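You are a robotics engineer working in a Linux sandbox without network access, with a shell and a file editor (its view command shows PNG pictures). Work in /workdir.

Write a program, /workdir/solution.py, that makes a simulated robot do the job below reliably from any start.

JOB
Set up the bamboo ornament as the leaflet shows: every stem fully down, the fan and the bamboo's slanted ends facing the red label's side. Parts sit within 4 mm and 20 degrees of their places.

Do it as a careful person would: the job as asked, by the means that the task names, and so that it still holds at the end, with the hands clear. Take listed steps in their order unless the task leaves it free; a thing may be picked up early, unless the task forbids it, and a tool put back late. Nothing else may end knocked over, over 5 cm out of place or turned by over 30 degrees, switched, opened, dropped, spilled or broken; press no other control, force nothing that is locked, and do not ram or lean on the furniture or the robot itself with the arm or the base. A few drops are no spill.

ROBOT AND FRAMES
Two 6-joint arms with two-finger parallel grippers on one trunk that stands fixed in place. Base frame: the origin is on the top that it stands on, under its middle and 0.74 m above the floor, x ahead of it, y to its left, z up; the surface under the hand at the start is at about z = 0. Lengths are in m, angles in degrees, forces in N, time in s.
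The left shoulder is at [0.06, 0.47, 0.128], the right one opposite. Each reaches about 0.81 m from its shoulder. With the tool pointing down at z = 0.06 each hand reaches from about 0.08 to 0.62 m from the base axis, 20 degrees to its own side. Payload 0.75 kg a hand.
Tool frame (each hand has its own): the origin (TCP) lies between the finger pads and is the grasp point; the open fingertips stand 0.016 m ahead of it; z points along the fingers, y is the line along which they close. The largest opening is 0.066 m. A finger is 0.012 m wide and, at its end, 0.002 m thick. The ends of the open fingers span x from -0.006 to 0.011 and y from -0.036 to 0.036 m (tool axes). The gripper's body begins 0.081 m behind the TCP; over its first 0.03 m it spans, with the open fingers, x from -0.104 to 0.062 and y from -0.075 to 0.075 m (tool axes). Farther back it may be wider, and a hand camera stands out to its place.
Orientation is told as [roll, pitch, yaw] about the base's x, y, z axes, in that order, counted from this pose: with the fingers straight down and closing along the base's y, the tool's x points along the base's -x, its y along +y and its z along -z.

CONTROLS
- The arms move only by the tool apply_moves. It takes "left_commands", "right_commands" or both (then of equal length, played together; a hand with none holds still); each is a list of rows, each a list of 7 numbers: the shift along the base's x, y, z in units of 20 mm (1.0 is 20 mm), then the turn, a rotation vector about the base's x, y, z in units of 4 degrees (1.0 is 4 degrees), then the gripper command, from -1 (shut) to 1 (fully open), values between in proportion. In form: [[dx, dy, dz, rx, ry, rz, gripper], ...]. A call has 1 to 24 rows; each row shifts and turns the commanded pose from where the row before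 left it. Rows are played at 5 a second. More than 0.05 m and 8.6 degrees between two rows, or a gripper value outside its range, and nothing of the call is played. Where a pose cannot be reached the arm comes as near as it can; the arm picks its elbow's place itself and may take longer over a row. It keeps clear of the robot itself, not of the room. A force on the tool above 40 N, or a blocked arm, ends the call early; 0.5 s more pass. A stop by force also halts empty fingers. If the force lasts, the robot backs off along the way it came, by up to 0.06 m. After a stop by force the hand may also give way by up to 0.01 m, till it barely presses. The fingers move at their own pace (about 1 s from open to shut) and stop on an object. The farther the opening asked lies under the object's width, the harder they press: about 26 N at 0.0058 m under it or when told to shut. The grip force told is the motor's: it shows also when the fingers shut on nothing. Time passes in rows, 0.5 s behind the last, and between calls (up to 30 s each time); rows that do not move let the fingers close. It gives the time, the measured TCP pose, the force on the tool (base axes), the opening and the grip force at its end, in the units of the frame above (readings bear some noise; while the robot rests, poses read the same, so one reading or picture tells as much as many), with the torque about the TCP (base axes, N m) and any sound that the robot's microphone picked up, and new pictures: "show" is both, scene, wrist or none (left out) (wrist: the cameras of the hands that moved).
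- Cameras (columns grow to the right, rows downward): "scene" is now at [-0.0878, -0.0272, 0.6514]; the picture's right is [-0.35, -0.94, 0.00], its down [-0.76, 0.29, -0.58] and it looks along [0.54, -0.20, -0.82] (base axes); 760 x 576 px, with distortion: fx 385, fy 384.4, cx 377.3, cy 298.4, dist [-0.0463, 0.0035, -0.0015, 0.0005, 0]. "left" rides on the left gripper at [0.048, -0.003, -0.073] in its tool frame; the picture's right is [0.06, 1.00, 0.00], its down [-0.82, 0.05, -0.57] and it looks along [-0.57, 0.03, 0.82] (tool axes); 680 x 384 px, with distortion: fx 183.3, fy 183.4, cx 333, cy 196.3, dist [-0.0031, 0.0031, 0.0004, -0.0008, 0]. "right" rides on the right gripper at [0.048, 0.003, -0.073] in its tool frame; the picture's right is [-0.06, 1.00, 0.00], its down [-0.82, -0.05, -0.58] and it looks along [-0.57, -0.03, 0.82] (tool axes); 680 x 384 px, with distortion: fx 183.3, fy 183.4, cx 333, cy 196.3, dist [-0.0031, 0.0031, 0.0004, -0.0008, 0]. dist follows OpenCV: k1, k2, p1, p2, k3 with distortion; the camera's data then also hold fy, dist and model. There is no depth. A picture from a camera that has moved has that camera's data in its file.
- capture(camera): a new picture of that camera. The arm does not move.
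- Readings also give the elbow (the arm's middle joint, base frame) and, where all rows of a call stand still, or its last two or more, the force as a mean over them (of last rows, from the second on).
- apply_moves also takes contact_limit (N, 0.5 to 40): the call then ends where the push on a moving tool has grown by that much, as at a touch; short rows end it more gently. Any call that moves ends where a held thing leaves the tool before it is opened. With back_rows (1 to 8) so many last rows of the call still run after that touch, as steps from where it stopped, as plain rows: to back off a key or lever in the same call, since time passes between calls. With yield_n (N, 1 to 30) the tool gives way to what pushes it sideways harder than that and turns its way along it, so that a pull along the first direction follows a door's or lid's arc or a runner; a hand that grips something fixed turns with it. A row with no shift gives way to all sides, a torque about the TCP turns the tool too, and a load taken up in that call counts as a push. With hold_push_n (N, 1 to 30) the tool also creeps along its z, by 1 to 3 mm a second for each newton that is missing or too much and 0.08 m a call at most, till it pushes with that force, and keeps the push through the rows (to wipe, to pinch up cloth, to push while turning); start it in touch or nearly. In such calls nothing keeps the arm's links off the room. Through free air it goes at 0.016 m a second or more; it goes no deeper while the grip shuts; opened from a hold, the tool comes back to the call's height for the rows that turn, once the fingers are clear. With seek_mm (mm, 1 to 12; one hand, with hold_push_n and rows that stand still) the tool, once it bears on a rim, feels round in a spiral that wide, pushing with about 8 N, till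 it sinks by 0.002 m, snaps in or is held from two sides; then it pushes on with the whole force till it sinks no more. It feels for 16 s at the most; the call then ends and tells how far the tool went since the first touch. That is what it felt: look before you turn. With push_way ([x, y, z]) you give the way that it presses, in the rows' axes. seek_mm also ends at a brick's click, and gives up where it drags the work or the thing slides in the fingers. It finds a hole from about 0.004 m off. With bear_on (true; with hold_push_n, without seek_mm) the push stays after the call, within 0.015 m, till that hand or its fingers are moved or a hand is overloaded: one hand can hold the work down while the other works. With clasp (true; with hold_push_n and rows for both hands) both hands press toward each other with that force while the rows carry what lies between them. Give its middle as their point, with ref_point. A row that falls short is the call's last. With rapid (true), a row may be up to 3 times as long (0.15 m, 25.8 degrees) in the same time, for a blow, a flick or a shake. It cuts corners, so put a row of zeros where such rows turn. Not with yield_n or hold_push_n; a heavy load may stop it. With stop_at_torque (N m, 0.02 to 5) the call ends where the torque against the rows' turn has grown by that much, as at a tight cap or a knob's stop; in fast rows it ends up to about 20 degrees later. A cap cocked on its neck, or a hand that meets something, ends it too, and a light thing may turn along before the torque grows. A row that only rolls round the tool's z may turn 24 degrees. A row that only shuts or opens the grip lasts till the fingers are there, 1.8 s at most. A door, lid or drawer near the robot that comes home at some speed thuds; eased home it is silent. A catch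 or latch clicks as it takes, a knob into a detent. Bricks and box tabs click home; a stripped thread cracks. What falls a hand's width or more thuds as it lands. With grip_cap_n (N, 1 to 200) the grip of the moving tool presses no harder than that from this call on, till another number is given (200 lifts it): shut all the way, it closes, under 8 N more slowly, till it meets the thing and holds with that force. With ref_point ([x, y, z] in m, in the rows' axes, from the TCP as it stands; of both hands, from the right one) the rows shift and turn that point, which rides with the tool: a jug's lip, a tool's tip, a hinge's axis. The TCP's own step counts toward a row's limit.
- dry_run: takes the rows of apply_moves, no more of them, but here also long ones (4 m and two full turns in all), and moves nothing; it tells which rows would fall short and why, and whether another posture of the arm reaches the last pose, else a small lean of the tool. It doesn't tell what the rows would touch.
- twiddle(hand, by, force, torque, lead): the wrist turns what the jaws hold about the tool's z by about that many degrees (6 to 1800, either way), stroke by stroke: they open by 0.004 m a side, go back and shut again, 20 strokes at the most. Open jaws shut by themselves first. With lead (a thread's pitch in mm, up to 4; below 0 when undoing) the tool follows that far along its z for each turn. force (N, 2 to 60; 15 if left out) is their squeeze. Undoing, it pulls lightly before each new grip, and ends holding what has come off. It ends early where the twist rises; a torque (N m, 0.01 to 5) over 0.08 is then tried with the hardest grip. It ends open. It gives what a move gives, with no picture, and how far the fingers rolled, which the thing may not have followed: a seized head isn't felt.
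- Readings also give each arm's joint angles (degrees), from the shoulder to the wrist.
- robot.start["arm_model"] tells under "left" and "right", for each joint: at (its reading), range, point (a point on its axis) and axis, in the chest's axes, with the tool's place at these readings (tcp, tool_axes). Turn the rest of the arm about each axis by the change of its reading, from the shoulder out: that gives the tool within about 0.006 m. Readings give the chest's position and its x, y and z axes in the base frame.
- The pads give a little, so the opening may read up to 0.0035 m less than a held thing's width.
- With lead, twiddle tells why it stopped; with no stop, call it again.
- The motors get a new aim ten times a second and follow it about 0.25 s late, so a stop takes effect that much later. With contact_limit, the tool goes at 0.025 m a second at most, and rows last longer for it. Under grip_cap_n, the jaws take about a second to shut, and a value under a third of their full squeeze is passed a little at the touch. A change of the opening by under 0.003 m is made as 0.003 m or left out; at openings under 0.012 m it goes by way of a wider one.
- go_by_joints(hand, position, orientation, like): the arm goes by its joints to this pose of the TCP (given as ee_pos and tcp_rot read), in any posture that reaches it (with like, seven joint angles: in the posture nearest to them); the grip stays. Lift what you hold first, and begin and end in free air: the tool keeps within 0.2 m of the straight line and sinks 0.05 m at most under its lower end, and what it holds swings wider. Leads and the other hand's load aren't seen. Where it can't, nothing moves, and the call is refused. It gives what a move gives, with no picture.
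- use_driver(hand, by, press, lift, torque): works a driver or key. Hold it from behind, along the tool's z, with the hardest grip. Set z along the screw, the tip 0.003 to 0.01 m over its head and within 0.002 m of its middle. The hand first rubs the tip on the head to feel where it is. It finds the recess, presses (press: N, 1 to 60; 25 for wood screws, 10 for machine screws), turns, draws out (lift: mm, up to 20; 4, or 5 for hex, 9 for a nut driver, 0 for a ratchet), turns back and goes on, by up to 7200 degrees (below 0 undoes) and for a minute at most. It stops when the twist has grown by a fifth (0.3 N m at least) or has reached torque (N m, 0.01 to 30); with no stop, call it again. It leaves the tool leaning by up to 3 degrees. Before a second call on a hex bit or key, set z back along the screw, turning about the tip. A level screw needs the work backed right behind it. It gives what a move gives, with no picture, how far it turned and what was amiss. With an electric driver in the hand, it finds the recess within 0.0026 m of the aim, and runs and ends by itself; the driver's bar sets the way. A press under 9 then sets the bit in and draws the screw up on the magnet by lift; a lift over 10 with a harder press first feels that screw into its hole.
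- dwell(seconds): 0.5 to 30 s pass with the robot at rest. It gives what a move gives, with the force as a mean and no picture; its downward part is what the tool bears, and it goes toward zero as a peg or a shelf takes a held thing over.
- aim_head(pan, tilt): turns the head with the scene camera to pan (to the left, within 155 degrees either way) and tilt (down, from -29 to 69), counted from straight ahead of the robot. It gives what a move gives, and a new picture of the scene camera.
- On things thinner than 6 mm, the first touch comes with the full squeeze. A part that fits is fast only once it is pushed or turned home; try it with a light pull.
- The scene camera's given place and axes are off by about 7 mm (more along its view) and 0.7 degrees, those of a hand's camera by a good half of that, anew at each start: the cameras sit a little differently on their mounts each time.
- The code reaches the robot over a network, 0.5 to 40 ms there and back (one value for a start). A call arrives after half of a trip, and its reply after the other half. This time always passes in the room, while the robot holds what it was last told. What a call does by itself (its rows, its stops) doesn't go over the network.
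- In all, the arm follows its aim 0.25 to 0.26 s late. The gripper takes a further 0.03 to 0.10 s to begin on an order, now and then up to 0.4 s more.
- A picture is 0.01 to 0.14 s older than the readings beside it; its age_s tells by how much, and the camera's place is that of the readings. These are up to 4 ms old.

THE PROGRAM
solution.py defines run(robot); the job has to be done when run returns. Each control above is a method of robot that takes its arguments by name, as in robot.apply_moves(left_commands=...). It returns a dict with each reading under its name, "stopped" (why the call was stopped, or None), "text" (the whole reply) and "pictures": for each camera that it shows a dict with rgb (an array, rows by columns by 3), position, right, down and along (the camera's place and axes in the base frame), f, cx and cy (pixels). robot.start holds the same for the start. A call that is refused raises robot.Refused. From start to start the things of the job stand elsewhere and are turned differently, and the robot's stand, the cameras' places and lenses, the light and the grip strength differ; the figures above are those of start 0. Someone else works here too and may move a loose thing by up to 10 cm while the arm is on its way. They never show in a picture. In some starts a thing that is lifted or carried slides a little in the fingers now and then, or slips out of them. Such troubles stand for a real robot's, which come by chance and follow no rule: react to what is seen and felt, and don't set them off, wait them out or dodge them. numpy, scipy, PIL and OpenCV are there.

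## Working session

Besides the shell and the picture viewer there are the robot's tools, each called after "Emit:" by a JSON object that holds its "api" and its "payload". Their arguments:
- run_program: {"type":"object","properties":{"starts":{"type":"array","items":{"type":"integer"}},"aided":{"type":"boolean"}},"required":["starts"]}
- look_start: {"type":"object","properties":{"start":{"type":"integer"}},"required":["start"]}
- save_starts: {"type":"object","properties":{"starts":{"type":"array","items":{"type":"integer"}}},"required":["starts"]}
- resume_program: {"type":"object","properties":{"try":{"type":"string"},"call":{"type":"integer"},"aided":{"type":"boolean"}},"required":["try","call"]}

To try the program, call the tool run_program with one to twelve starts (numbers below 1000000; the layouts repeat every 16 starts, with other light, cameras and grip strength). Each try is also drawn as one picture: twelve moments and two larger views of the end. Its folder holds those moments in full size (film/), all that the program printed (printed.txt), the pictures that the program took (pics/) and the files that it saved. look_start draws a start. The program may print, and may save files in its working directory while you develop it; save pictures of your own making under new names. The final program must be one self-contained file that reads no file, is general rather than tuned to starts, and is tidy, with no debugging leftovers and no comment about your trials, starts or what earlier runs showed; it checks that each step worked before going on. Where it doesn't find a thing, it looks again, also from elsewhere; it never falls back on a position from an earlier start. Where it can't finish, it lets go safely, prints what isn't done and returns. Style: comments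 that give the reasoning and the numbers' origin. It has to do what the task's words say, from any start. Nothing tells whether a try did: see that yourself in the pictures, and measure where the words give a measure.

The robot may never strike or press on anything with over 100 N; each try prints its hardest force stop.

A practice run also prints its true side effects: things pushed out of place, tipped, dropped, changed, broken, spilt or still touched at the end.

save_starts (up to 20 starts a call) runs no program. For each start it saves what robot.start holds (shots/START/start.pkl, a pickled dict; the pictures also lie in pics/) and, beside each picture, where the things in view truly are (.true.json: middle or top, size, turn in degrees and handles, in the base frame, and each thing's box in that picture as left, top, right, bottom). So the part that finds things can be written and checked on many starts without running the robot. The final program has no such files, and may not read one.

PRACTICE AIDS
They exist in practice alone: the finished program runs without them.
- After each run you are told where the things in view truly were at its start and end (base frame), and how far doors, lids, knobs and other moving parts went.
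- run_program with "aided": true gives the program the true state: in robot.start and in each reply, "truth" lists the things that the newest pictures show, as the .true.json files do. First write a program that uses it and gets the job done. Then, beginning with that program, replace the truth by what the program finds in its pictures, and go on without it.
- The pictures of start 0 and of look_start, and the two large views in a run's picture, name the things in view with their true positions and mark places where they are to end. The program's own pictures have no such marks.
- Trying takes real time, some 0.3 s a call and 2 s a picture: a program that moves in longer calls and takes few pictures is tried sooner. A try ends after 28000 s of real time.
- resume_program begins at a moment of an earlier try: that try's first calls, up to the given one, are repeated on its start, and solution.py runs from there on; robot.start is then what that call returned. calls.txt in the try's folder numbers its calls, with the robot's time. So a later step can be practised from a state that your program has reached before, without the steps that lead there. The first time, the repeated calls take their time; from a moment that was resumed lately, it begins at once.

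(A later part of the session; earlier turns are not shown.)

```bash
cd /workdir && cat dev/util.py dev/e4.py dev/e5.py lib.py fake.py t15.py par.sh
```

```text
# ======== development helpers
import pickle, time, os
np.set_printoptions(precision=1,suppress=True,linewidth=200)
LOGF=None
def log(*a):
    global LOGF
    if LOGF is None: LOGF=open('log.txt','w')
    print(*a,file=LOGF,flush=True)
KINDS={'short bamboo':SHORT,'middle bamboo':MIDDLE,'tall bamboo':TALL,'pine sprig':PINE,'berry sprig':BERRY,'plum blossom sprig':PLUM,'gold fan':FAN,'purple kale rosette':KALE}
TRUE_LEN={PINE:128,BERRY:118,PLUM:125,KALE:76,FAN:90}
def truth_frame(t,off=np.zeros(3)):
    k=KINDS[t['name']]; R=turn(Z,t.get('yaw',0)*DEG)@turn(X,t.get('tilt',0)*DEG*(t.get('tilt',0)>30))
    return shift(np.array(t['centre'])+off)@R@along(Z,-TRUE_LEN.get(k,k.length)*MM/2)
def dv(T0,T1): return difference(T0,T1)/([MM]*3+[DEG]*3)
VIEWS=[]
def park(arm):
    s=np.sign(arm.shoulder[1]); q=posture(shift([.27,s*.47,.36])@tool_facing(0,0),arm.shoulder)[0]
    if np.abs(q-arm.q).max()>6*DEG: arm.travel(q)
def snap(arm,reply,tag):
    v=View(arm,reply); VIEWS.append(dict(tag=tag,side=arm.side,reading=v.reading,opening=v.opening,rgb=v.rgb,truth=reply.get('truth'),t=reply['time'])); return v
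def survey(arms,scene):
    cells=grid(np.arange(.05,.62,.04),np.arange(-.6,.2,.04),[.02]); count=np.zeros(len(cells)); S=[]; V=[]; rng=scene.rng
    for arm,n in zip(arms,(10,7)):
        park(arm.other); been=[]
        for k in range(n):
            tg=cells[rng.integers(len(cells),size=3000)]
            if scene.base is not None: tg[::2]=scene.base[:3,3]+BASE_TOP*MM*Z
            q,cams=outlooks(arm,tg,(.2,.45),rng)
            eye=cams[:,None,:3,3]; d=norm(eye-cells)
            seen=in_picture(arm,cams,cells)*np.minimum(1,(.33/d)**2)*((eye-cells)[...,2]/d>.5)
            gain=(seen/(1+count)**2).sum(1)
            if scene.base is not None:
                m=carry(scene.base,HOLE_MOUTHS); w=cams[:,:3,3]-m.mean(0)
                gain*=.1+(in_picture(arm,cams,m).mean(1)>.85)*(unit(w)[:,2]>.6)*np.minimum(1,(.27/norm(w))**2)
            if been: gain*=np.minimum(cdist(q,np.array(been)).min(1),1.6)
            gain/=1+.3*norm((q-arm.q)*arm.LEVERS)
            b=gain.argmax(); v=snap(arm,arm.travel(q[b],True),'survey'); been.append(q[b]); count+=seen[b]; V.append(v)
            h=find_holes(v); log(arm.side,k,len(q),q[b]/DEG,h and len(h[0]),(arm.q-q[b])/DEG)
            if h:
                S.append((v,*h)); scene.base,m=calibrate(arms,S)
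    for v in V: v.place()
    S=[(v,*h) for v in V for h in [find_holes(v)] if h]; scene.base,m=calibrate(arms,S); log('cal',m.round(2).tolist(),scene.base[:2,3]/MM,heading(scene.base)/DEG)
    for a in arms: log(a.side,a.errors[:6]/DEG,a.errors[6:12]/MM,a.errors[12:]/DEG)
    return V
def truths():
    th={}
    for v in VIEWS:
        for t in v['truth'] or []:
            n=t['name']
            if n=='pine sprig':
                k=[k for k in th if k.startswith('pine') and norm(np.subtract(th[k]['centre'],t['centre']))<.02]
                n=k[0] if k else f'pine{len(th)}'
            th[n]=t
    return th
def scene_from_truth(scene):
    th=truths(); off=scene.base[:3,3]-np.array(th['ornament base']['centre'])*[1,1,0]; scene.off=off
    scene.parts=[Part(KINDS[t['name']],truth_frame(t,off)) for t in th.values() if t['name'] in KINDS]
    for n,t in th.items():
        if 'stand' in n:
            a,b=np.array(t['size'][:2])*500; scene.stands.append(Solid(shift(np.array(t['centre'])*[1,1,0]+off)@turn(Z,t['yaw']*DEG),(-a,a),(-b,b),(0,28)))
        if 'leaflet' in n: scene.leaflet=shift(np.array(t['centre'])*[1,1,0]+off)@turn(Z,t['yaw']*DEG)@along(Y,-.0965)
    if 'bamboo stand' not in th:
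        p={p.kind:p for p in scene.parts}; x=unit(p[MIDDLE].point(0)-p[TALL].point(0))
        scene.stands.append(Solid(shift(p[SHORT].point(0)*[1,1,0])@turn(Z,np.arctan2(x[1],x[0])),(-83,83),(-100,28),(0,28)))
    scene.unseen=False; log('truth',list(th),off/MM)
def closeup(arm,part,n,dist=(.1,.18),tag='close',heights=None):
    scene=arm.scene; dirs=[]
    pts=part.point(np.linspace(25 if heights is None else heights[0],part.kind.length if heights is None else heights[1],5))
    for k in range(n):
        q,cams=outlooks(arm,np.tile(pts.mean(0),(4000,1)),dist,scene.rng)
        if not len(q): return
        w=unit(cams[:,:3,3]-pts.mean(0))
        vis=(in_picture(arm,cams,pts)&unhidden(cams[:,:3,3],pts,scene.solids(part),arm.other.balls() if not part.holder else arm_balls(arm.other.q,arm.other.shoulder,gripper_balls(arm.other.width)))).mean(1)
        gain=vis**2*(.3+norm(np.cross(w,part.frame[:3,2])))
        for d in dirs: gain*=np.minimum(norm(w-d),.8)
        b=gain.argmax(); dirs.append(w[b])
        try: snap(arm,arm.travel(q[b],True),f'{tag} {part.kind.name}')
        except Trouble as e: log('closeup',e)
def tr(reply,part,scene):
    c=[t for t in reply.get('truth') or [] if KINDS.get(t['name']) is part.kind]
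    if not c: return None
    f=part.frame if not part.holder else part.holder.tool@part.grip
    t=min(c,key=lambda t:norm(t['centre']+scene.off-f[:3,3]))
    return (t['centre']+scene.off-carry(f,np.array([[0,0,part.kind.length*MM/2]]))[0])/MM,t['yaw'],t['tilt'],t['foot_top_z']
def plan(arms,part,hole,maxtilt=91,mintilt=0):
    g=grasps_of(part.kind); best=None
    for arm in arms:
        pl=rate(g,lambda T,w:placing_ease(arm,hole,T,w,g.opening,part),((g.tilt<maxtilt)&(g.tilt>=mintilt)&(g.height>40))[:,None])
        pk=rate(g,lambda T,w:picking_ease(arm,part,T,w,g.opening),np.isfinite(pl).any(1)[:,None])
        c=pk+np.minimum(pl if part.kind.faced else np.inf,pl.min(1)[:,None]+3*part.kind.faced)+(g.tilt/60+(g.depth<0)*.5+(g.height<part.kind.neck)*(part.kind.stem!=part.kind.head))[:,None]
        w,a=np.unravel_index(c.argmin(),c.shape); a2=a if part.kind.faced and pl[w,a]<pl[w].min()+3 else pl[w].argmin()
        log(' plan',arm.side,part.kind.name,np.isfinite(pl).sum(),np.isfinite(pk).sum(),'cost',c[w,a].round(2),pk[w,a].round(2),pl[w,a2].round(2),'h',g.height[w],'tilt',g.tilt[w],'deep',g.depth[w],a*10,a2*10)
        if np.isfinite(c[w,a]) and (best is None or c[w,a]<best[0]): best=c[w,a],arm,w,a,a2
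    return best
def setup(robot):
    scene=Scene(); arms=[Arm(robot,s,scene) for s in('right','left')]; arms[0].other,arms[1].other=arms[1],arms[0]
    return scene,arms
def do(robot,scene,arms,part,hole,offset=(0,0,0)):
    b=plan(arms,part,hole)
    if not b: return
    _,arm,w,a,a2=b; g=grasps_of(part.kind); park(arm.other); T=part.frame@g.tools[w,a]
    arm.opening=g.opening
    r=arm.travel(posture(backed_off(T),arm.shoulder)[0],True); snap(arm,r,'pre '+part.kind.name); log(' pre',dv(arm.tool,backed_off(T)),tr(r,part,scene))
    arm.glide(backed_off(T,.35)); log('  ',dv(arm.tool,backed_off(T,.35))); arm.glide(T); log('  ',dv(arm.tool,T)); arm.settle(T,1.5*MM); log('  ',dv(arm.tool,T))
    r=arm.set_opening(0.); r=arm.play(arm.still(2),True); snap(arm,r,'grip '+part.kind.name); log(' grip',arm.width,r[arm.side+'_grasp_force'],arm.force,dv(arm.tool,T),tr(r,part,scene))
    out=way_out(part); part.grip=inverse(arm.tool)@part.frame; part.grip[1,3]=0; part.holder=arm; arm.load=part
    r=arm.glide(shift(out)@arm.tool,picture=True); snap(arm,r,'lift '+part.kind.name); log(' lift',r['stopped'],arm.width,arm.force,tr(r,part,scene))
    seat=shift(offset)@scene.seat(hole)@turn(Z,AZIMUTHS[a2]-AZIMUTHS[a]); at=lambda up:seat@along(Z,up)@inverse(part.grip)
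    r=arm.travel(posture(at(HOVER+.005),arm.shoulder)[0],True); snap(arm,r,'hover '+part.kind.name); log(' hover',dv(arm.tool,at(HOVER+.005)),tr(r,part,scene))
    part.frame=arm.tool@part.grip; closeup(arm.other,part,1,(.13,.3),'watch',(0,45)); park(arm.other)
    foot=part.grip[:3,3]
    for up in (12,8,5,3):
        r=arm.glide(at(.04+up*MM)); log('  foot',up,(carry(arm.tool,foot[None])[0]-seat[:3,3])/MM-[0,0,40],arm.force)
    r=arm.play(arm.still(1),True); snap(arm,r,'over '+part.kind.name); log(' over',tr(r,part,scene))
    r=arm.play(arm.still(4),True,hold_push_n=4,seek_mm=6,push_way=[0,0,-1]); snap(arm,r,'seek '+part.kind.name)
    log(' seek',r['time'],r['stopped'],(carry(arm.tool,foot[None])[0]-seat[:3,3])/MM-[0,0,40],arm.force,tr(r,part,scene)); log('    ',[l for l in r['text'].split('\n') if not l.startswith(('left','right','chest','head','time'))][:3],[k for k in r if not k.startswith(('left','right'))])
    arm.opening=g.opening; r=arm.play(arm.still(1)); part.holder=arm.load=None; part.frame=scene.seat(hole); part.hole=hole
    r=arm.glide(backed_off(arm.tool),picture=True); snap(arm,r,'after '+part.kind.name)
    log(' after',r['time'],tr(r,part,scene),r.get('heard'),[(t['centre'],t['yaw']) for t in r['truth'] if t['name']=='ornament base'])
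def run(robot):
    scene,arms=setup(robot)
    try:
        survey(arms,scene); scene_from_truth(scene); park(arms[1])
        for hole,kind in enumerate(ORDER):
            part=[p for p in scene.parts if p.kind is kind and p.hole is None][0]; log('=====',kind.name,time.process_time())
            try: do(robot,scene,arms,part,hole)
            except Trouble as e:
                log('TROUBLE',e)
                if part.holder: break
    finally:
        pickle.dump(dict(views=VIEWS,errors={a.side:a.errors for a in arms},start=robot.start,base=scene.base),open('views.pkl','wb'))
VIEWS=[]
def park(arm):
    s=np.sign(arm.shoulder[1]); q=posture(shift([.27,s*.47,.36])@tool_facing(0,0),arm.shoulder)[0]
    if np.abs(q-arm.q).max()>6*DEG: arm.travel(q)
def snap(arm,reply,tag):
    v=View(arm,reply); VIEWS.append(dict(tag=tag,side=arm.side,reading=v.reading,opening=v.opening,rgb=v.rgb,truth=reply.get('truth'),t=reply['time'])); return v
def survey(arms,scene):
    cells=grid(np.arange(.05,.62,.04),np.arange(-.6,.2,.04),[.02]); count=np.zeros(len(cells)); S=[]; V=[]; rng=scene.rng
    for arm,n in zip(arms,(10,7)):
        park(arm.other); been=[]
        for k in range(n):
            tg=cells[rng.integers(len(cells),size=3000)]
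            if scene.base is not None: tg[::2]=scene.base[:3,3]+BASE_TOP*MM*Z
            q,cams=outlooks(arm,tg,(.2,.45),rng)
            eye=cams[:,None,:3,3]; d=norm(eye-cells)
            seen=in_picture(arm,cams,cells)*np.minimum(1,(.33/d)**2)*((eye-cells)[...,2]/d>.5)
            gain=(seen/(1+count)**2).sum(1)
            if scene.base is not None:
                m=carry(scene.base,HOLE_MOUTHS); w=cams[:,:3,3]-m.mean(0)
                gain*=.1+(in_picture(arm,cams,m).mean(1)>.85)*(unit(w)[:,2]>.6)*np.minimum(1,(.27/norm(w))**2)
            if been: gain*=np.minimum(cdist(q,np.array(been)).min(1),1.6)
            gain/=1+.3*norm((q-arm.q)*arm.LEVERS)
            b=gain.argmax(); v=snap(arm,arm.travel(q[b],True),'survey'); been.append(q[b]); count+=seen[b]; V.append(v)
            h=find_holes(v); log(arm.side,k,len(q),q[b]/DEG,h and len(h[0]),(arm.q-q[b])/DEG)
            if h:
                S.append((v,*h)); scene.base,m=calibrate(arms,S)
    for v in V: v.place()
    S=[(v,*h) for v in V for h in [find_holes(v)] if h]; scene.base,m=calibrate(arms,S); log('cal',m.round(2).tolist(),scene.base[:2,3]/MM,heading(scene.base)/DEG)
    for a in arms: log(a.side,a.errors[:6]/DEG,a.errors[6:12]/MM,a.errors[12:]/DEG)
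    return V
def truths():
    th={}
    for v in VIEWS:
        for t in v['truth'] or []:
            n=t['name']
            if n=='pine sprig':
                k=[k for k in th if k.startswith('pine') and norm(np.subtract(th[k]['centre'],t['centre']))<.02]
                n=k[0] if k else f'pine{len(th)}'
            th[n]=t
    return th
def scene_from_truth(scene):
    th=truths(); off=scene.base[:3,3]-np.array(th['ornament base']['centre'])*[1,1,0]; scene.off=off
    scene.parts=[Part(KINDS[t['name']],truth_frame(t,off)) for t in th.values() if t['name'] in KINDS]
    for n,t in th.items():
        if 'stand' in n:
            a,b=np.array(t['size'][:2])*500; scene.stands.append(Solid(shift(np.array(t['centre'])*[1,1,0]+off)@turn(Z,t['yaw']*DEG),(-a,a),(-b,b),(0,28)))
        if 'leaflet' in n: scene.leaflet=shift(np.array(t['centre'])*[1,1,0]+off)@turn(Z,t['yaw']*DEG)@along(Y,-.0965)
    if 'bamboo stand' not in th:
        p={p.kind:p for p in scene.parts}; x=unit(p[MIDDLE].point(0)-p[TALL].point(0))
        scene.stands.append(Solid(shift(p[SHORT].point(0)*[1,1,0])@turn(Z,np.arctan2(x[1],x[0])),(-83,83),(-100,28),(0,28)))
    scene.unseen=False; log('truth',list(th),off/MM)
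def closeup(arm,part,n,dist=(.1,.18),tag='close',heights=None):
    scene=arm.scene; dirs=[]
    pts=part.point(np.linspace(25 if heights is None else heights[0],part.kind.length if heights is None else heights[1],5))
    for k in range(n):
        q,cams=outlooks(arm,np.tile(pts.mean(0),(4000,1)),dist,scene.rng)
        if not len(q): return
        w=unit(cams[:,:3,3]-pts.mean(0))
        vis=(in_picture(arm,cams,pts)&unhidden(cams[:,:3,3],pts,scene.solids(part),arm.other.balls() if not part.holder else arm_balls(arm.other.q,arm.other.shoulder,gripper_balls(arm.other.width)))).mean(1)
        gain=vis**2*(.3+norm(np.cross(w,part.frame[:3,2])))*np.clip((w[:,2]-.3)/.25,0.01,1)
        for d in dirs: gain*=np.minimum(norm(w-d),.8)
        b=gain.argmax(); dirs.append(w[b])
        try: snap(arm,arm.travel(q[b],True),f'{tag} {part.kind.name}')
        except Trouble as e: log('closeup',e)

def setup(robot):
    scene=Scene(); arms=[Arm(robot,s,scene) for s in('right','left')]; arms[0].other,arms[1].other=arms[1],arms[0]
    return scene,arms
def run(robot):
    scene,arms=setup(robot)
    try:
        survey(arms,scene); scene_from_truth(scene)
        for arm in arms[::-1]:
            park(arm.other)
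            for part in scene.parts:
                if (part.point(0)[1]>-.05)==(arm.side=='left'): closeup(arm,part,2,(.11,.2))
        log('cpu',time.process_time())
    finally:
        pickle.dump(dict(views=VIEWS,errors={a.side:a.errors for a in arms},start=robot.start,base=scene.base),open('views.pkl','wb'))
import pickle,sys,time,types,glob
exec(''.join(open(f).read() for f in sorted(glob.glob('/workdir/src/*.py'))+['/workdir/dev/util.py']))
from mont import mont
def load(r):
    D=pickle.load(open(f'/workdir/runs/{r}/views.pkl','rb')); rob=types.SimpleNamespace(start=D['start']); scene=Scene()
    arms={s:Arm(rob,s,scene) for s in('right','left')}; arms['right'].other,arms['left'].other=arms['left'],arms['right']
    for s in arms: arms[s].errors=D['errors'][s]
    V=[]
    for d in D['views']:
        v=View.__new__(View); v.arm=arms[d['side']]; v.lens=v.arm.lens; v.__dict__.update({k:d[k] for k in d if k!='side'}); v.place(); v.bits=(colour_bits(v.rgb)|OPEN)*v.lens.open_area(v.arm.camera,v.opening); V.append(v)
    scene.base=D['base']; return scene,arms,V
def rect(v,frame,x,y,res=.25):
    xs=np.arange(x[0],x[1],res); ys=np.arange(y[1],y[0],-res); P=np.stack([*np.meshgrid(xs,ys),np.zeros((len(ys),len(xs)))],-1)*MM
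    uv=v.pixels(carry(frame,P.reshape(-1,3))).reshape(len(ys),len(xs),2).astype(np.float32)
    return cv2.remap(v.rgb[...,::-1].copy(),uv[...,0],uv[...,1],cv2.INTER_CUBIC)
def ticks(im,x,y,res=.25,step=10):
    im=im.copy()
    for t in range(int(np.ceil(x[0]/step))*step,int(x[1]),step):
        c=int((t-x[0])/res); cv2.line(im,(c,im.shape[0]-8),(c,im.shape[0]),(255,255,0),1); cv2.putText(im,str(t),(c-8,im.shape[0]-10),0,.3,(255,255,0),1)
    for t in range(int(np.ceil(y[0]/step))*step,int(y[1]),step):
        r=int((y[1]-t)/res); cv2.line(im,(0,r),(8,r),(255,255,0),1); cv2.putText(im,str(t),(10,r+3),0,.3,(255,255,0),1)
    return im

def recal(sc,arms,V):
    S=[(v,*h) for v in V if v.tag=='survey' for h in [find_holes(v)] if h]; sc.base,m=calibrate([arms['right'],arms['left']],S)
    for v in V: v.place()
    b=[t for v in V for t in v.truth or [] if t['name']=='ornament base']
    if b: sc.off=sc.base[:3,3]-np.array(b[0]['centre'])*[1,1,0]

RUNS=sorted(r[5:] for r in glob.glob('/workdir/runs/00[89]_*'.replace('/workdir/','')))
import os
def loadc(r):
    """load, with a cached recalibration"""
    sc,arms,V=load(r); f=f'/workdir/runs/{r}/cal.pkl'
    if not os.path.exists(f):
        S=[(v,*h) for v in V if v.tag.startswith(('survey','close')) for h in [find_holes(v)] if h]; A=[arms['right'],arms['left']]
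        base,m=calibrate(A,S); base,m=calibrate(A,[s for s,x in zip(S,m) if x<1.1])
        pickle.dump((base,{s:a.errors for s,a in arms.items()}),open(f,'wb'))
    sc.base,e=pickle.load(open(f,'rb'))
    for s in arms: arms[s].errors=e[s]
    for v in V: v.place()
    b=[t for v in V for t in v.truth or [] if t['name']=='ornament base'][0]
    c=np.array(b['centre'])*[1,1,0]; sc.T=shift(sc.base[:3,3]-c)
    return sc,arms,V
def things(V):
    th={}
    for v in V:
        for t in v.truth or []:
            n=t['name']
            if n=='pine sprig':
                k=[k for k in th if k.startswith('pine') and norm(np.subtract(th[k]['centre'],t['centre']))<.02]
                n=k[0] if k else f'pine{len(th)}'
            th.setdefault(n,t)
    return th
def true_scene(sc,V):
    th=things([v for v in V if v.tag=='survey']); allth=things(V)
    sc.parts=[Part(KINDS[t['name']],sc.T@truth_frame(t)) for t in th.values() if t['name'] in KINDS]; sc.stands={}
    for n,t in allth.items():
        F=sc.T@shift(np.array(t['centre'])*[1,1,0])@turn(Z,t.get('yaw',0)*DEG)
        if 'stand' in n:
            a,b=np.array(t['size'][:2])*500; sc.stands[round(a),round(b)]=Solid(F,(-a,a),(-b,b),(0,28))
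        if 'leaflet' in n: sc.leaflet=F@along(Y,-.0965)
    sc.unseen=[]
def draw(v,look,frame,im=None,col=(0,255,255),k=1,solids=None):
    if im is None: im=cv2.resize(v.rgb[...,::-1],None,fx=k,fy=k,interpolation=cv2.INTER_CUBIC)
    P,n,c,r=outline(look,frame,v); W=carry(frame,P)
    if solids is not None and len(W): W=W[unhidden(v.eye,W,solids)]
    for x,y in (v.pixels(W)+.5)*k-.5: cv2.circle(im,(int(round(x)),int(round(y))),1 if k>2 else 0,col,-1)
    return im
def crop(v,look,frames,size=300,solids=None,gamma=.7):
    P=v.pixels(carry(frames[0],np.vstack([p.points for p in look.pieces]))); P=np.clip(P,0,v.lens.size); c=(P.min(0)+P.max(0))/2; h=max((P.max(0)-P.min(0)).max()/2*1.2,20); k=size/2/h
    M=np.array([[k,0,size/2-k*c[0]],[0,k,size/2-k*c[1]]]); im=cv2.warpAffine(v.rgb[...,::-1],M,(size,size),flags=cv2.INTER_CUBIC); im=(255*(im/255.)**gamma).astype(np.uint8)
    for F,col in zip(frames,[(255,255,0),(0,0,255),(255,0,255)]):
        W=carry(F,outline(look,F,v)[0])
        if solids is not None and len(W): W=W[unhidden(v.eye,W,solids)]
        for x,y in v.pixels(W)@M[:,:2].T+M[:,2]: cv2.circle(im,(int(round(x*8)),int(round(y*8))),6,col,-1,cv2.LINE_AA,3)
    return im
def err(p,F):
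    """centre error (mm), axis error, yaw error"""
    c=np.array([[0,0,p.kind.length*MM/2]]); d=(carry(F,c)-carry(p.frame,c))[0]/MM
    return d,np.arccos(np.clip(F[:3,2]@p.frame[:3,2],-1,1))/DEG,(wrapped((heading(F)-heading(p.frame))*(2 if p.kind is FAN else 1))/(2 if p.kind is FAN else 1)/DEG if p.kind.faces else 0)
def paint(v):
    im=(cv2.cvtColor(v.rgb,cv2.COLOR_RGB2GRAY)[...,None]*np.ones(3)*.3).astype(np.uint8)
    for b,c in [(PALE,(200,200,200)),(WOOD,(120,190,210)),(BROWN,(20,70,140)),(NEEDLES,(200,160,0)),(GREEN,(0,220,0)),(GOLD,(0,255,255)),(RED,(0,0,255)),(PINK,(200,130,255)),(PURPLE,(255,0,150))]: im[v.bits&b>0]=c
    im[v.bits==0]=0
    return im
# kinematic stand-in for the robot, to catch plain bugs before a real try
import pickle,numpy as np,copy
from scipy.spatial.transform import Rotation as Rot
from tl import truth,start
class Fake:
    class Refused(Exception): pass
    def __init__(s,i,S):
        s.S=S; s.start=start(i); s.th=truth(i); s.start['truth']=s.th; s.t=0; s.d=dict(s.start); s.n=0
        s.T={a:S.pose(Rot.from_euler('xyz',s.d[a+'_tcp_rot'],degrees=True).as_matrix()@np.diag([-1,1,-1]),s.d[a+'_ee_pos']) for a in('left','right')}
    def apply_moves(s,left_commands=None,right_commands=None,**k):
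        S=s.S; s.n+=1
        for a,rows in(('left',left_commands),('right',right_commands)):
            if not rows: continue
            assert len(rows)<=24
            for r in rows:
                r=np.array(r); assert np.linalg.norm(r[:3])<2.5 and np.linalg.norm(r[3:6])<2.15,r
                T=s.T[a]; s.T[a]=S.pose(Rot.from_rotvec(r[3:6]*4,degrees=True).as_matrix()@T[:3,:3],T[:3,3]+r[:3]*.02); s.t+=.2
            T=s.T[a]; q=np.degrees(S.posture(T,S.SHOULDERS[a])[0])*([-1,1,1,-1,1,-1] if a=='left' else 1)
            s.d[a+'_ee_pos']=T[:3,3].tolist(); s.d[a+'_tcp_rot']=Rot.from_matrix(T[:3,:3]@np.diag([-1,1,-1])).as_euler('xyz',degrees=True).tolist(); s.d[a+'_joint angles']=np.insert(q,2,0).tolist(); s.d[a+'_gripper_width']=.033*(r[6]+1)
        s.t+=.5; s.d['time']=round(s.t,1); return dict(s.d)
from lib import *
for r in (RUNS if len(sys.argv)<2 else [x for x in RUNS if x[-2:] in sys.argv]):
    sc,arms,V=loadc(r); true_scene(sc,V); S=[v for v in V if v.tag=='survey']; t0=time.time(); o=[]
    me=Scene(); me.base=sc.base; me.leaflet=sc.leaflet
    for part in sorted(me.parts,key=lambda p:-p.kind.length):
        k=part.kind; f=find_part(k,S,me)
        if f is None: o.append(k.name[:4]+' none'); continue
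        if f.support>FOUND: part.put(f.frame)
        p=min([p for p in sc.parts if p.kind is k],key=lambda p:norm(p.point(50)-f.frame[:3,3])); d,t,y=err(p,f.frame)
        o.append('%s %.0f/%.0f/%.0f [%.2f]'%(k.name[:4],norm(d),t,y,f.support))
    t1=time.time(); find_stands(S,me)
    print(r[-2:],'; '.join(o),'%.1fs %.1fs'%(t1-t0,time.time()-t1),[(h,dv(s.frame,sc.stands[h].frame)[[0,1,5]].round().tolist() if h in sc.stands else '?') for h,s in me.stands.items()])
(OMP_NUM_THREADS=1 OPENBLAS_NUM_THREADS=1 python $1 32 33 34 35 36 37 38 39 $2 > /tmp/a.txt 2>&1 & OMP_NUM_THREADS=1 OPENBLAS_NUM_THREADS=1 python $1 40 41 42 43 44 45 46 47 $2 > /tmp/b.txt 2>&1; wait; cat /tmp/a.txt /tmp/b.txt)
```

```bash
cd /workdir && ls runs runs/007_start0 runs/007_start0/* | head -90; cat tl.py t7.py mont.py; cat dev/e6.py
```

```text
runs/007_start0/calls.txt
runs/007_start0/film.png
runs/007_start0/log.txt
runs/007_start0/printed.txt
runs/007_start0/solution.py
runs/007_start0/views.pkl

runs:
002_start8
004_start0
005_start0
006_start10
006_start3
006_start8
007_start0
007_start15
008_start32
008_start33
008_start34
008_start35
008_start36
008_start37
008_start38
008_start39
009_start40
009_start41
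009_start42
009_start43
009_start44
009_start45
009_start46
009_start47
010_start0
010_start3

runs/007_start0:
calls.txt
film
film.png
log.txt
pics
printed.txt
solution.py
views.pkl

runs/007_start0/film:
00_0s.png
01_26s.png
02_57s.png
03_82s.png
04_107s.png
05_131s.png
06_179s.png
07_227s.png
08_303s.png
09_366s.png
10_475s.png
11_535s.png

runs/007_start0/pics:
000_left.json
000_left.png
000_right.json
000_right.png
000_scene.json
000_scene.png
002_right.json
002_right.png
005_right.json
005_right.png
008_right.json
008_right.png
011_right.json
011_right.png
012_right.json
012_right.png
013_right.json
013_right.png
015_right.json
015_right.png
018_right.json
018_right.png
021_right.json
021_right.png
022_right.json
022_right.png
025_left.json
025_left.png
029_left.json
029_left.png
import json,pickle,glob
def truth(i):
    th=[]
    for c in ['scene','right','left']:
        for t in json.load(open(f'shots/{i}/pics/000_{c}.true.json'))['things']:
            if not any(t['name']==u['name'] and t['centre']==u['centre'] for u in th): th.append(t)
    return th
def start(i): return pickle.load(open(f'shots/{i}/start.pkl','rb'))
from lib import *
sc,arms,V=load('007_start15'); recal(sc,arms,V); sc.unseen=False
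for yaw in (-88,0,90,180):
  sc.base=level_pose(.3,-.17,yaw*DEG); sc.parts=[]
  for h,k in enumerate(ORDER):
    g=grasps_of(k); p=Part(k,sc.seat(h)); c=rate(g,lambda T,w:placing_ease(arms['right'],h,T,w,g.opening,p)); sc.parts.append(p)
    if k in(FAN,KALE):
        print(yaw,k.name,[(int(g.height[w]),int(g.tilt[w]),int(g.depth[w]),int(c[w].argmin()*10),round(float(c[w].min()),1)) for w in np.argsort(c.min(1))[:6]])
        if k is FAN: print('   usable',[(int(g.height[w]),int(g.tilt[w]),int(g.usable[w].sum())) for w in range(len(g.tilt)) if g.depth[w]==0 and g.usable[w].any() and g.height[w]>30 and yaw==0])
import sys,cv2,numpy as np
def mont(ims,out,cols=2,scale=1,labels=None):
    ims=[cv2.imread(i) if isinstance(i,str) else i for i in ims]
    ims=[cv2.resize(i,None,fx=scale,fy=scale,interpolation=cv2.INTER_CUBIC if scale>1 else cv2.INTER_AREA) if scale!=1 else i.copy() for i in ims]
    h=max(i.shape[0] for i in ims); w=max(i.shape[1] for i in ims)
    rows=-(-len(ims)//cols); M=np.zeros((rows*h,cols*w,3),np.uint8)
    for k,i in enumerate(ims):
        if labels: cv2.putText(i,str(labels[k]),(4,16),0,.55,(0,0,0),3); cv2.putText(i,str(labels[k]),(4,16),0,.55,(0,255,255),1)
        M[k//cols*h:k//cols*h+i.shape[0],k%cols*w:k%cols*w+i.shape[1]]=i
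    cv2.imwrite(out,M)
if __name__=='__main__':
    f=sys.argv[4:]; mont(f,sys.argv[1],int(sys.argv[2]),float(sys.argv[3]),[x.split('/')[-1] for x in f])
def run(robot):
    scene=Scene(); arms=[Arm(robot,s,scene) for s in('right','left')]; arms[0].other,arms[1].other=arms[1],arms[0]
    L=[]; rng=np.random.default_rng(0)
    def go(arm,steps,tag,**k):
        rows=[[*map(float,np.asarray(s)/([20*MM]*3+[4*DEG]*3)),1.0] for s in steps]
        r=arm.play(rows,**k); L.append((arm.side,tag,np.sum(steps,0),arm.reading,arm.force,r['time'],r['stopped']))
    def dwell(arm):
        r=arm.call('dwell',seconds=1.5); L.append((arm.side,'dwell',np.zeros(6),arm.reading,arm.force,r['time'],None))
    d=lambda x,y,z:np.r_[x,y,z,0,0,0]*MM
    try:
      for arm,T in zip(arms,(shift([.28,-.17,.25])@tool_facing(60*DEG,20*DEG),shift([.28,-.1,.25])@tool_facing(-70*DEG,55*DEG))):
        arm.travel(posture(T,arm.shoulder)[0]); go(arm,[d(0,0,0)],'start'); dwell(arm); dwell(arm)
        for mode in ('one','slow','hold','dither','limit'):
            for n in range(3):
                for z in (-8,-4,-4,-4,-4,24):
                    s=d(0,0,z)
                    if z>0: s=difference(arm.tool,T); go(arm,[s/3]*3,'up'); continue
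                    if mode=='one': go(arm,[s],mode)
                    if mode=='slow': go(arm,[s/-z]*-z,mode)
                    if mode=='hold': go(arm,[s]+[0*s]*4,mode)
                    if mode=='dither':
                        w=np.r_[1,1,1,6,6,6]*MM*2; go(arm,[s+w,-2*w,1.6*w,-1.1*w,.7*w,-.2*w],mode)
                    if mode=='limit': go(arm,[s],mode,contact_limit=6)
                if n==0: dwell(arm)
        for n in range(30):
            s=difference(arm.tool,T); go(arm,[s],'servo')
        s=np.sign(arm.shoulder[1]); arm.travel(posture(shift([.27,s*.47,.36])@tool_facing(0,0),arm.shoulder)[0])
    finally: pickle.dump(L,open('servo.pkl','wb'))
```

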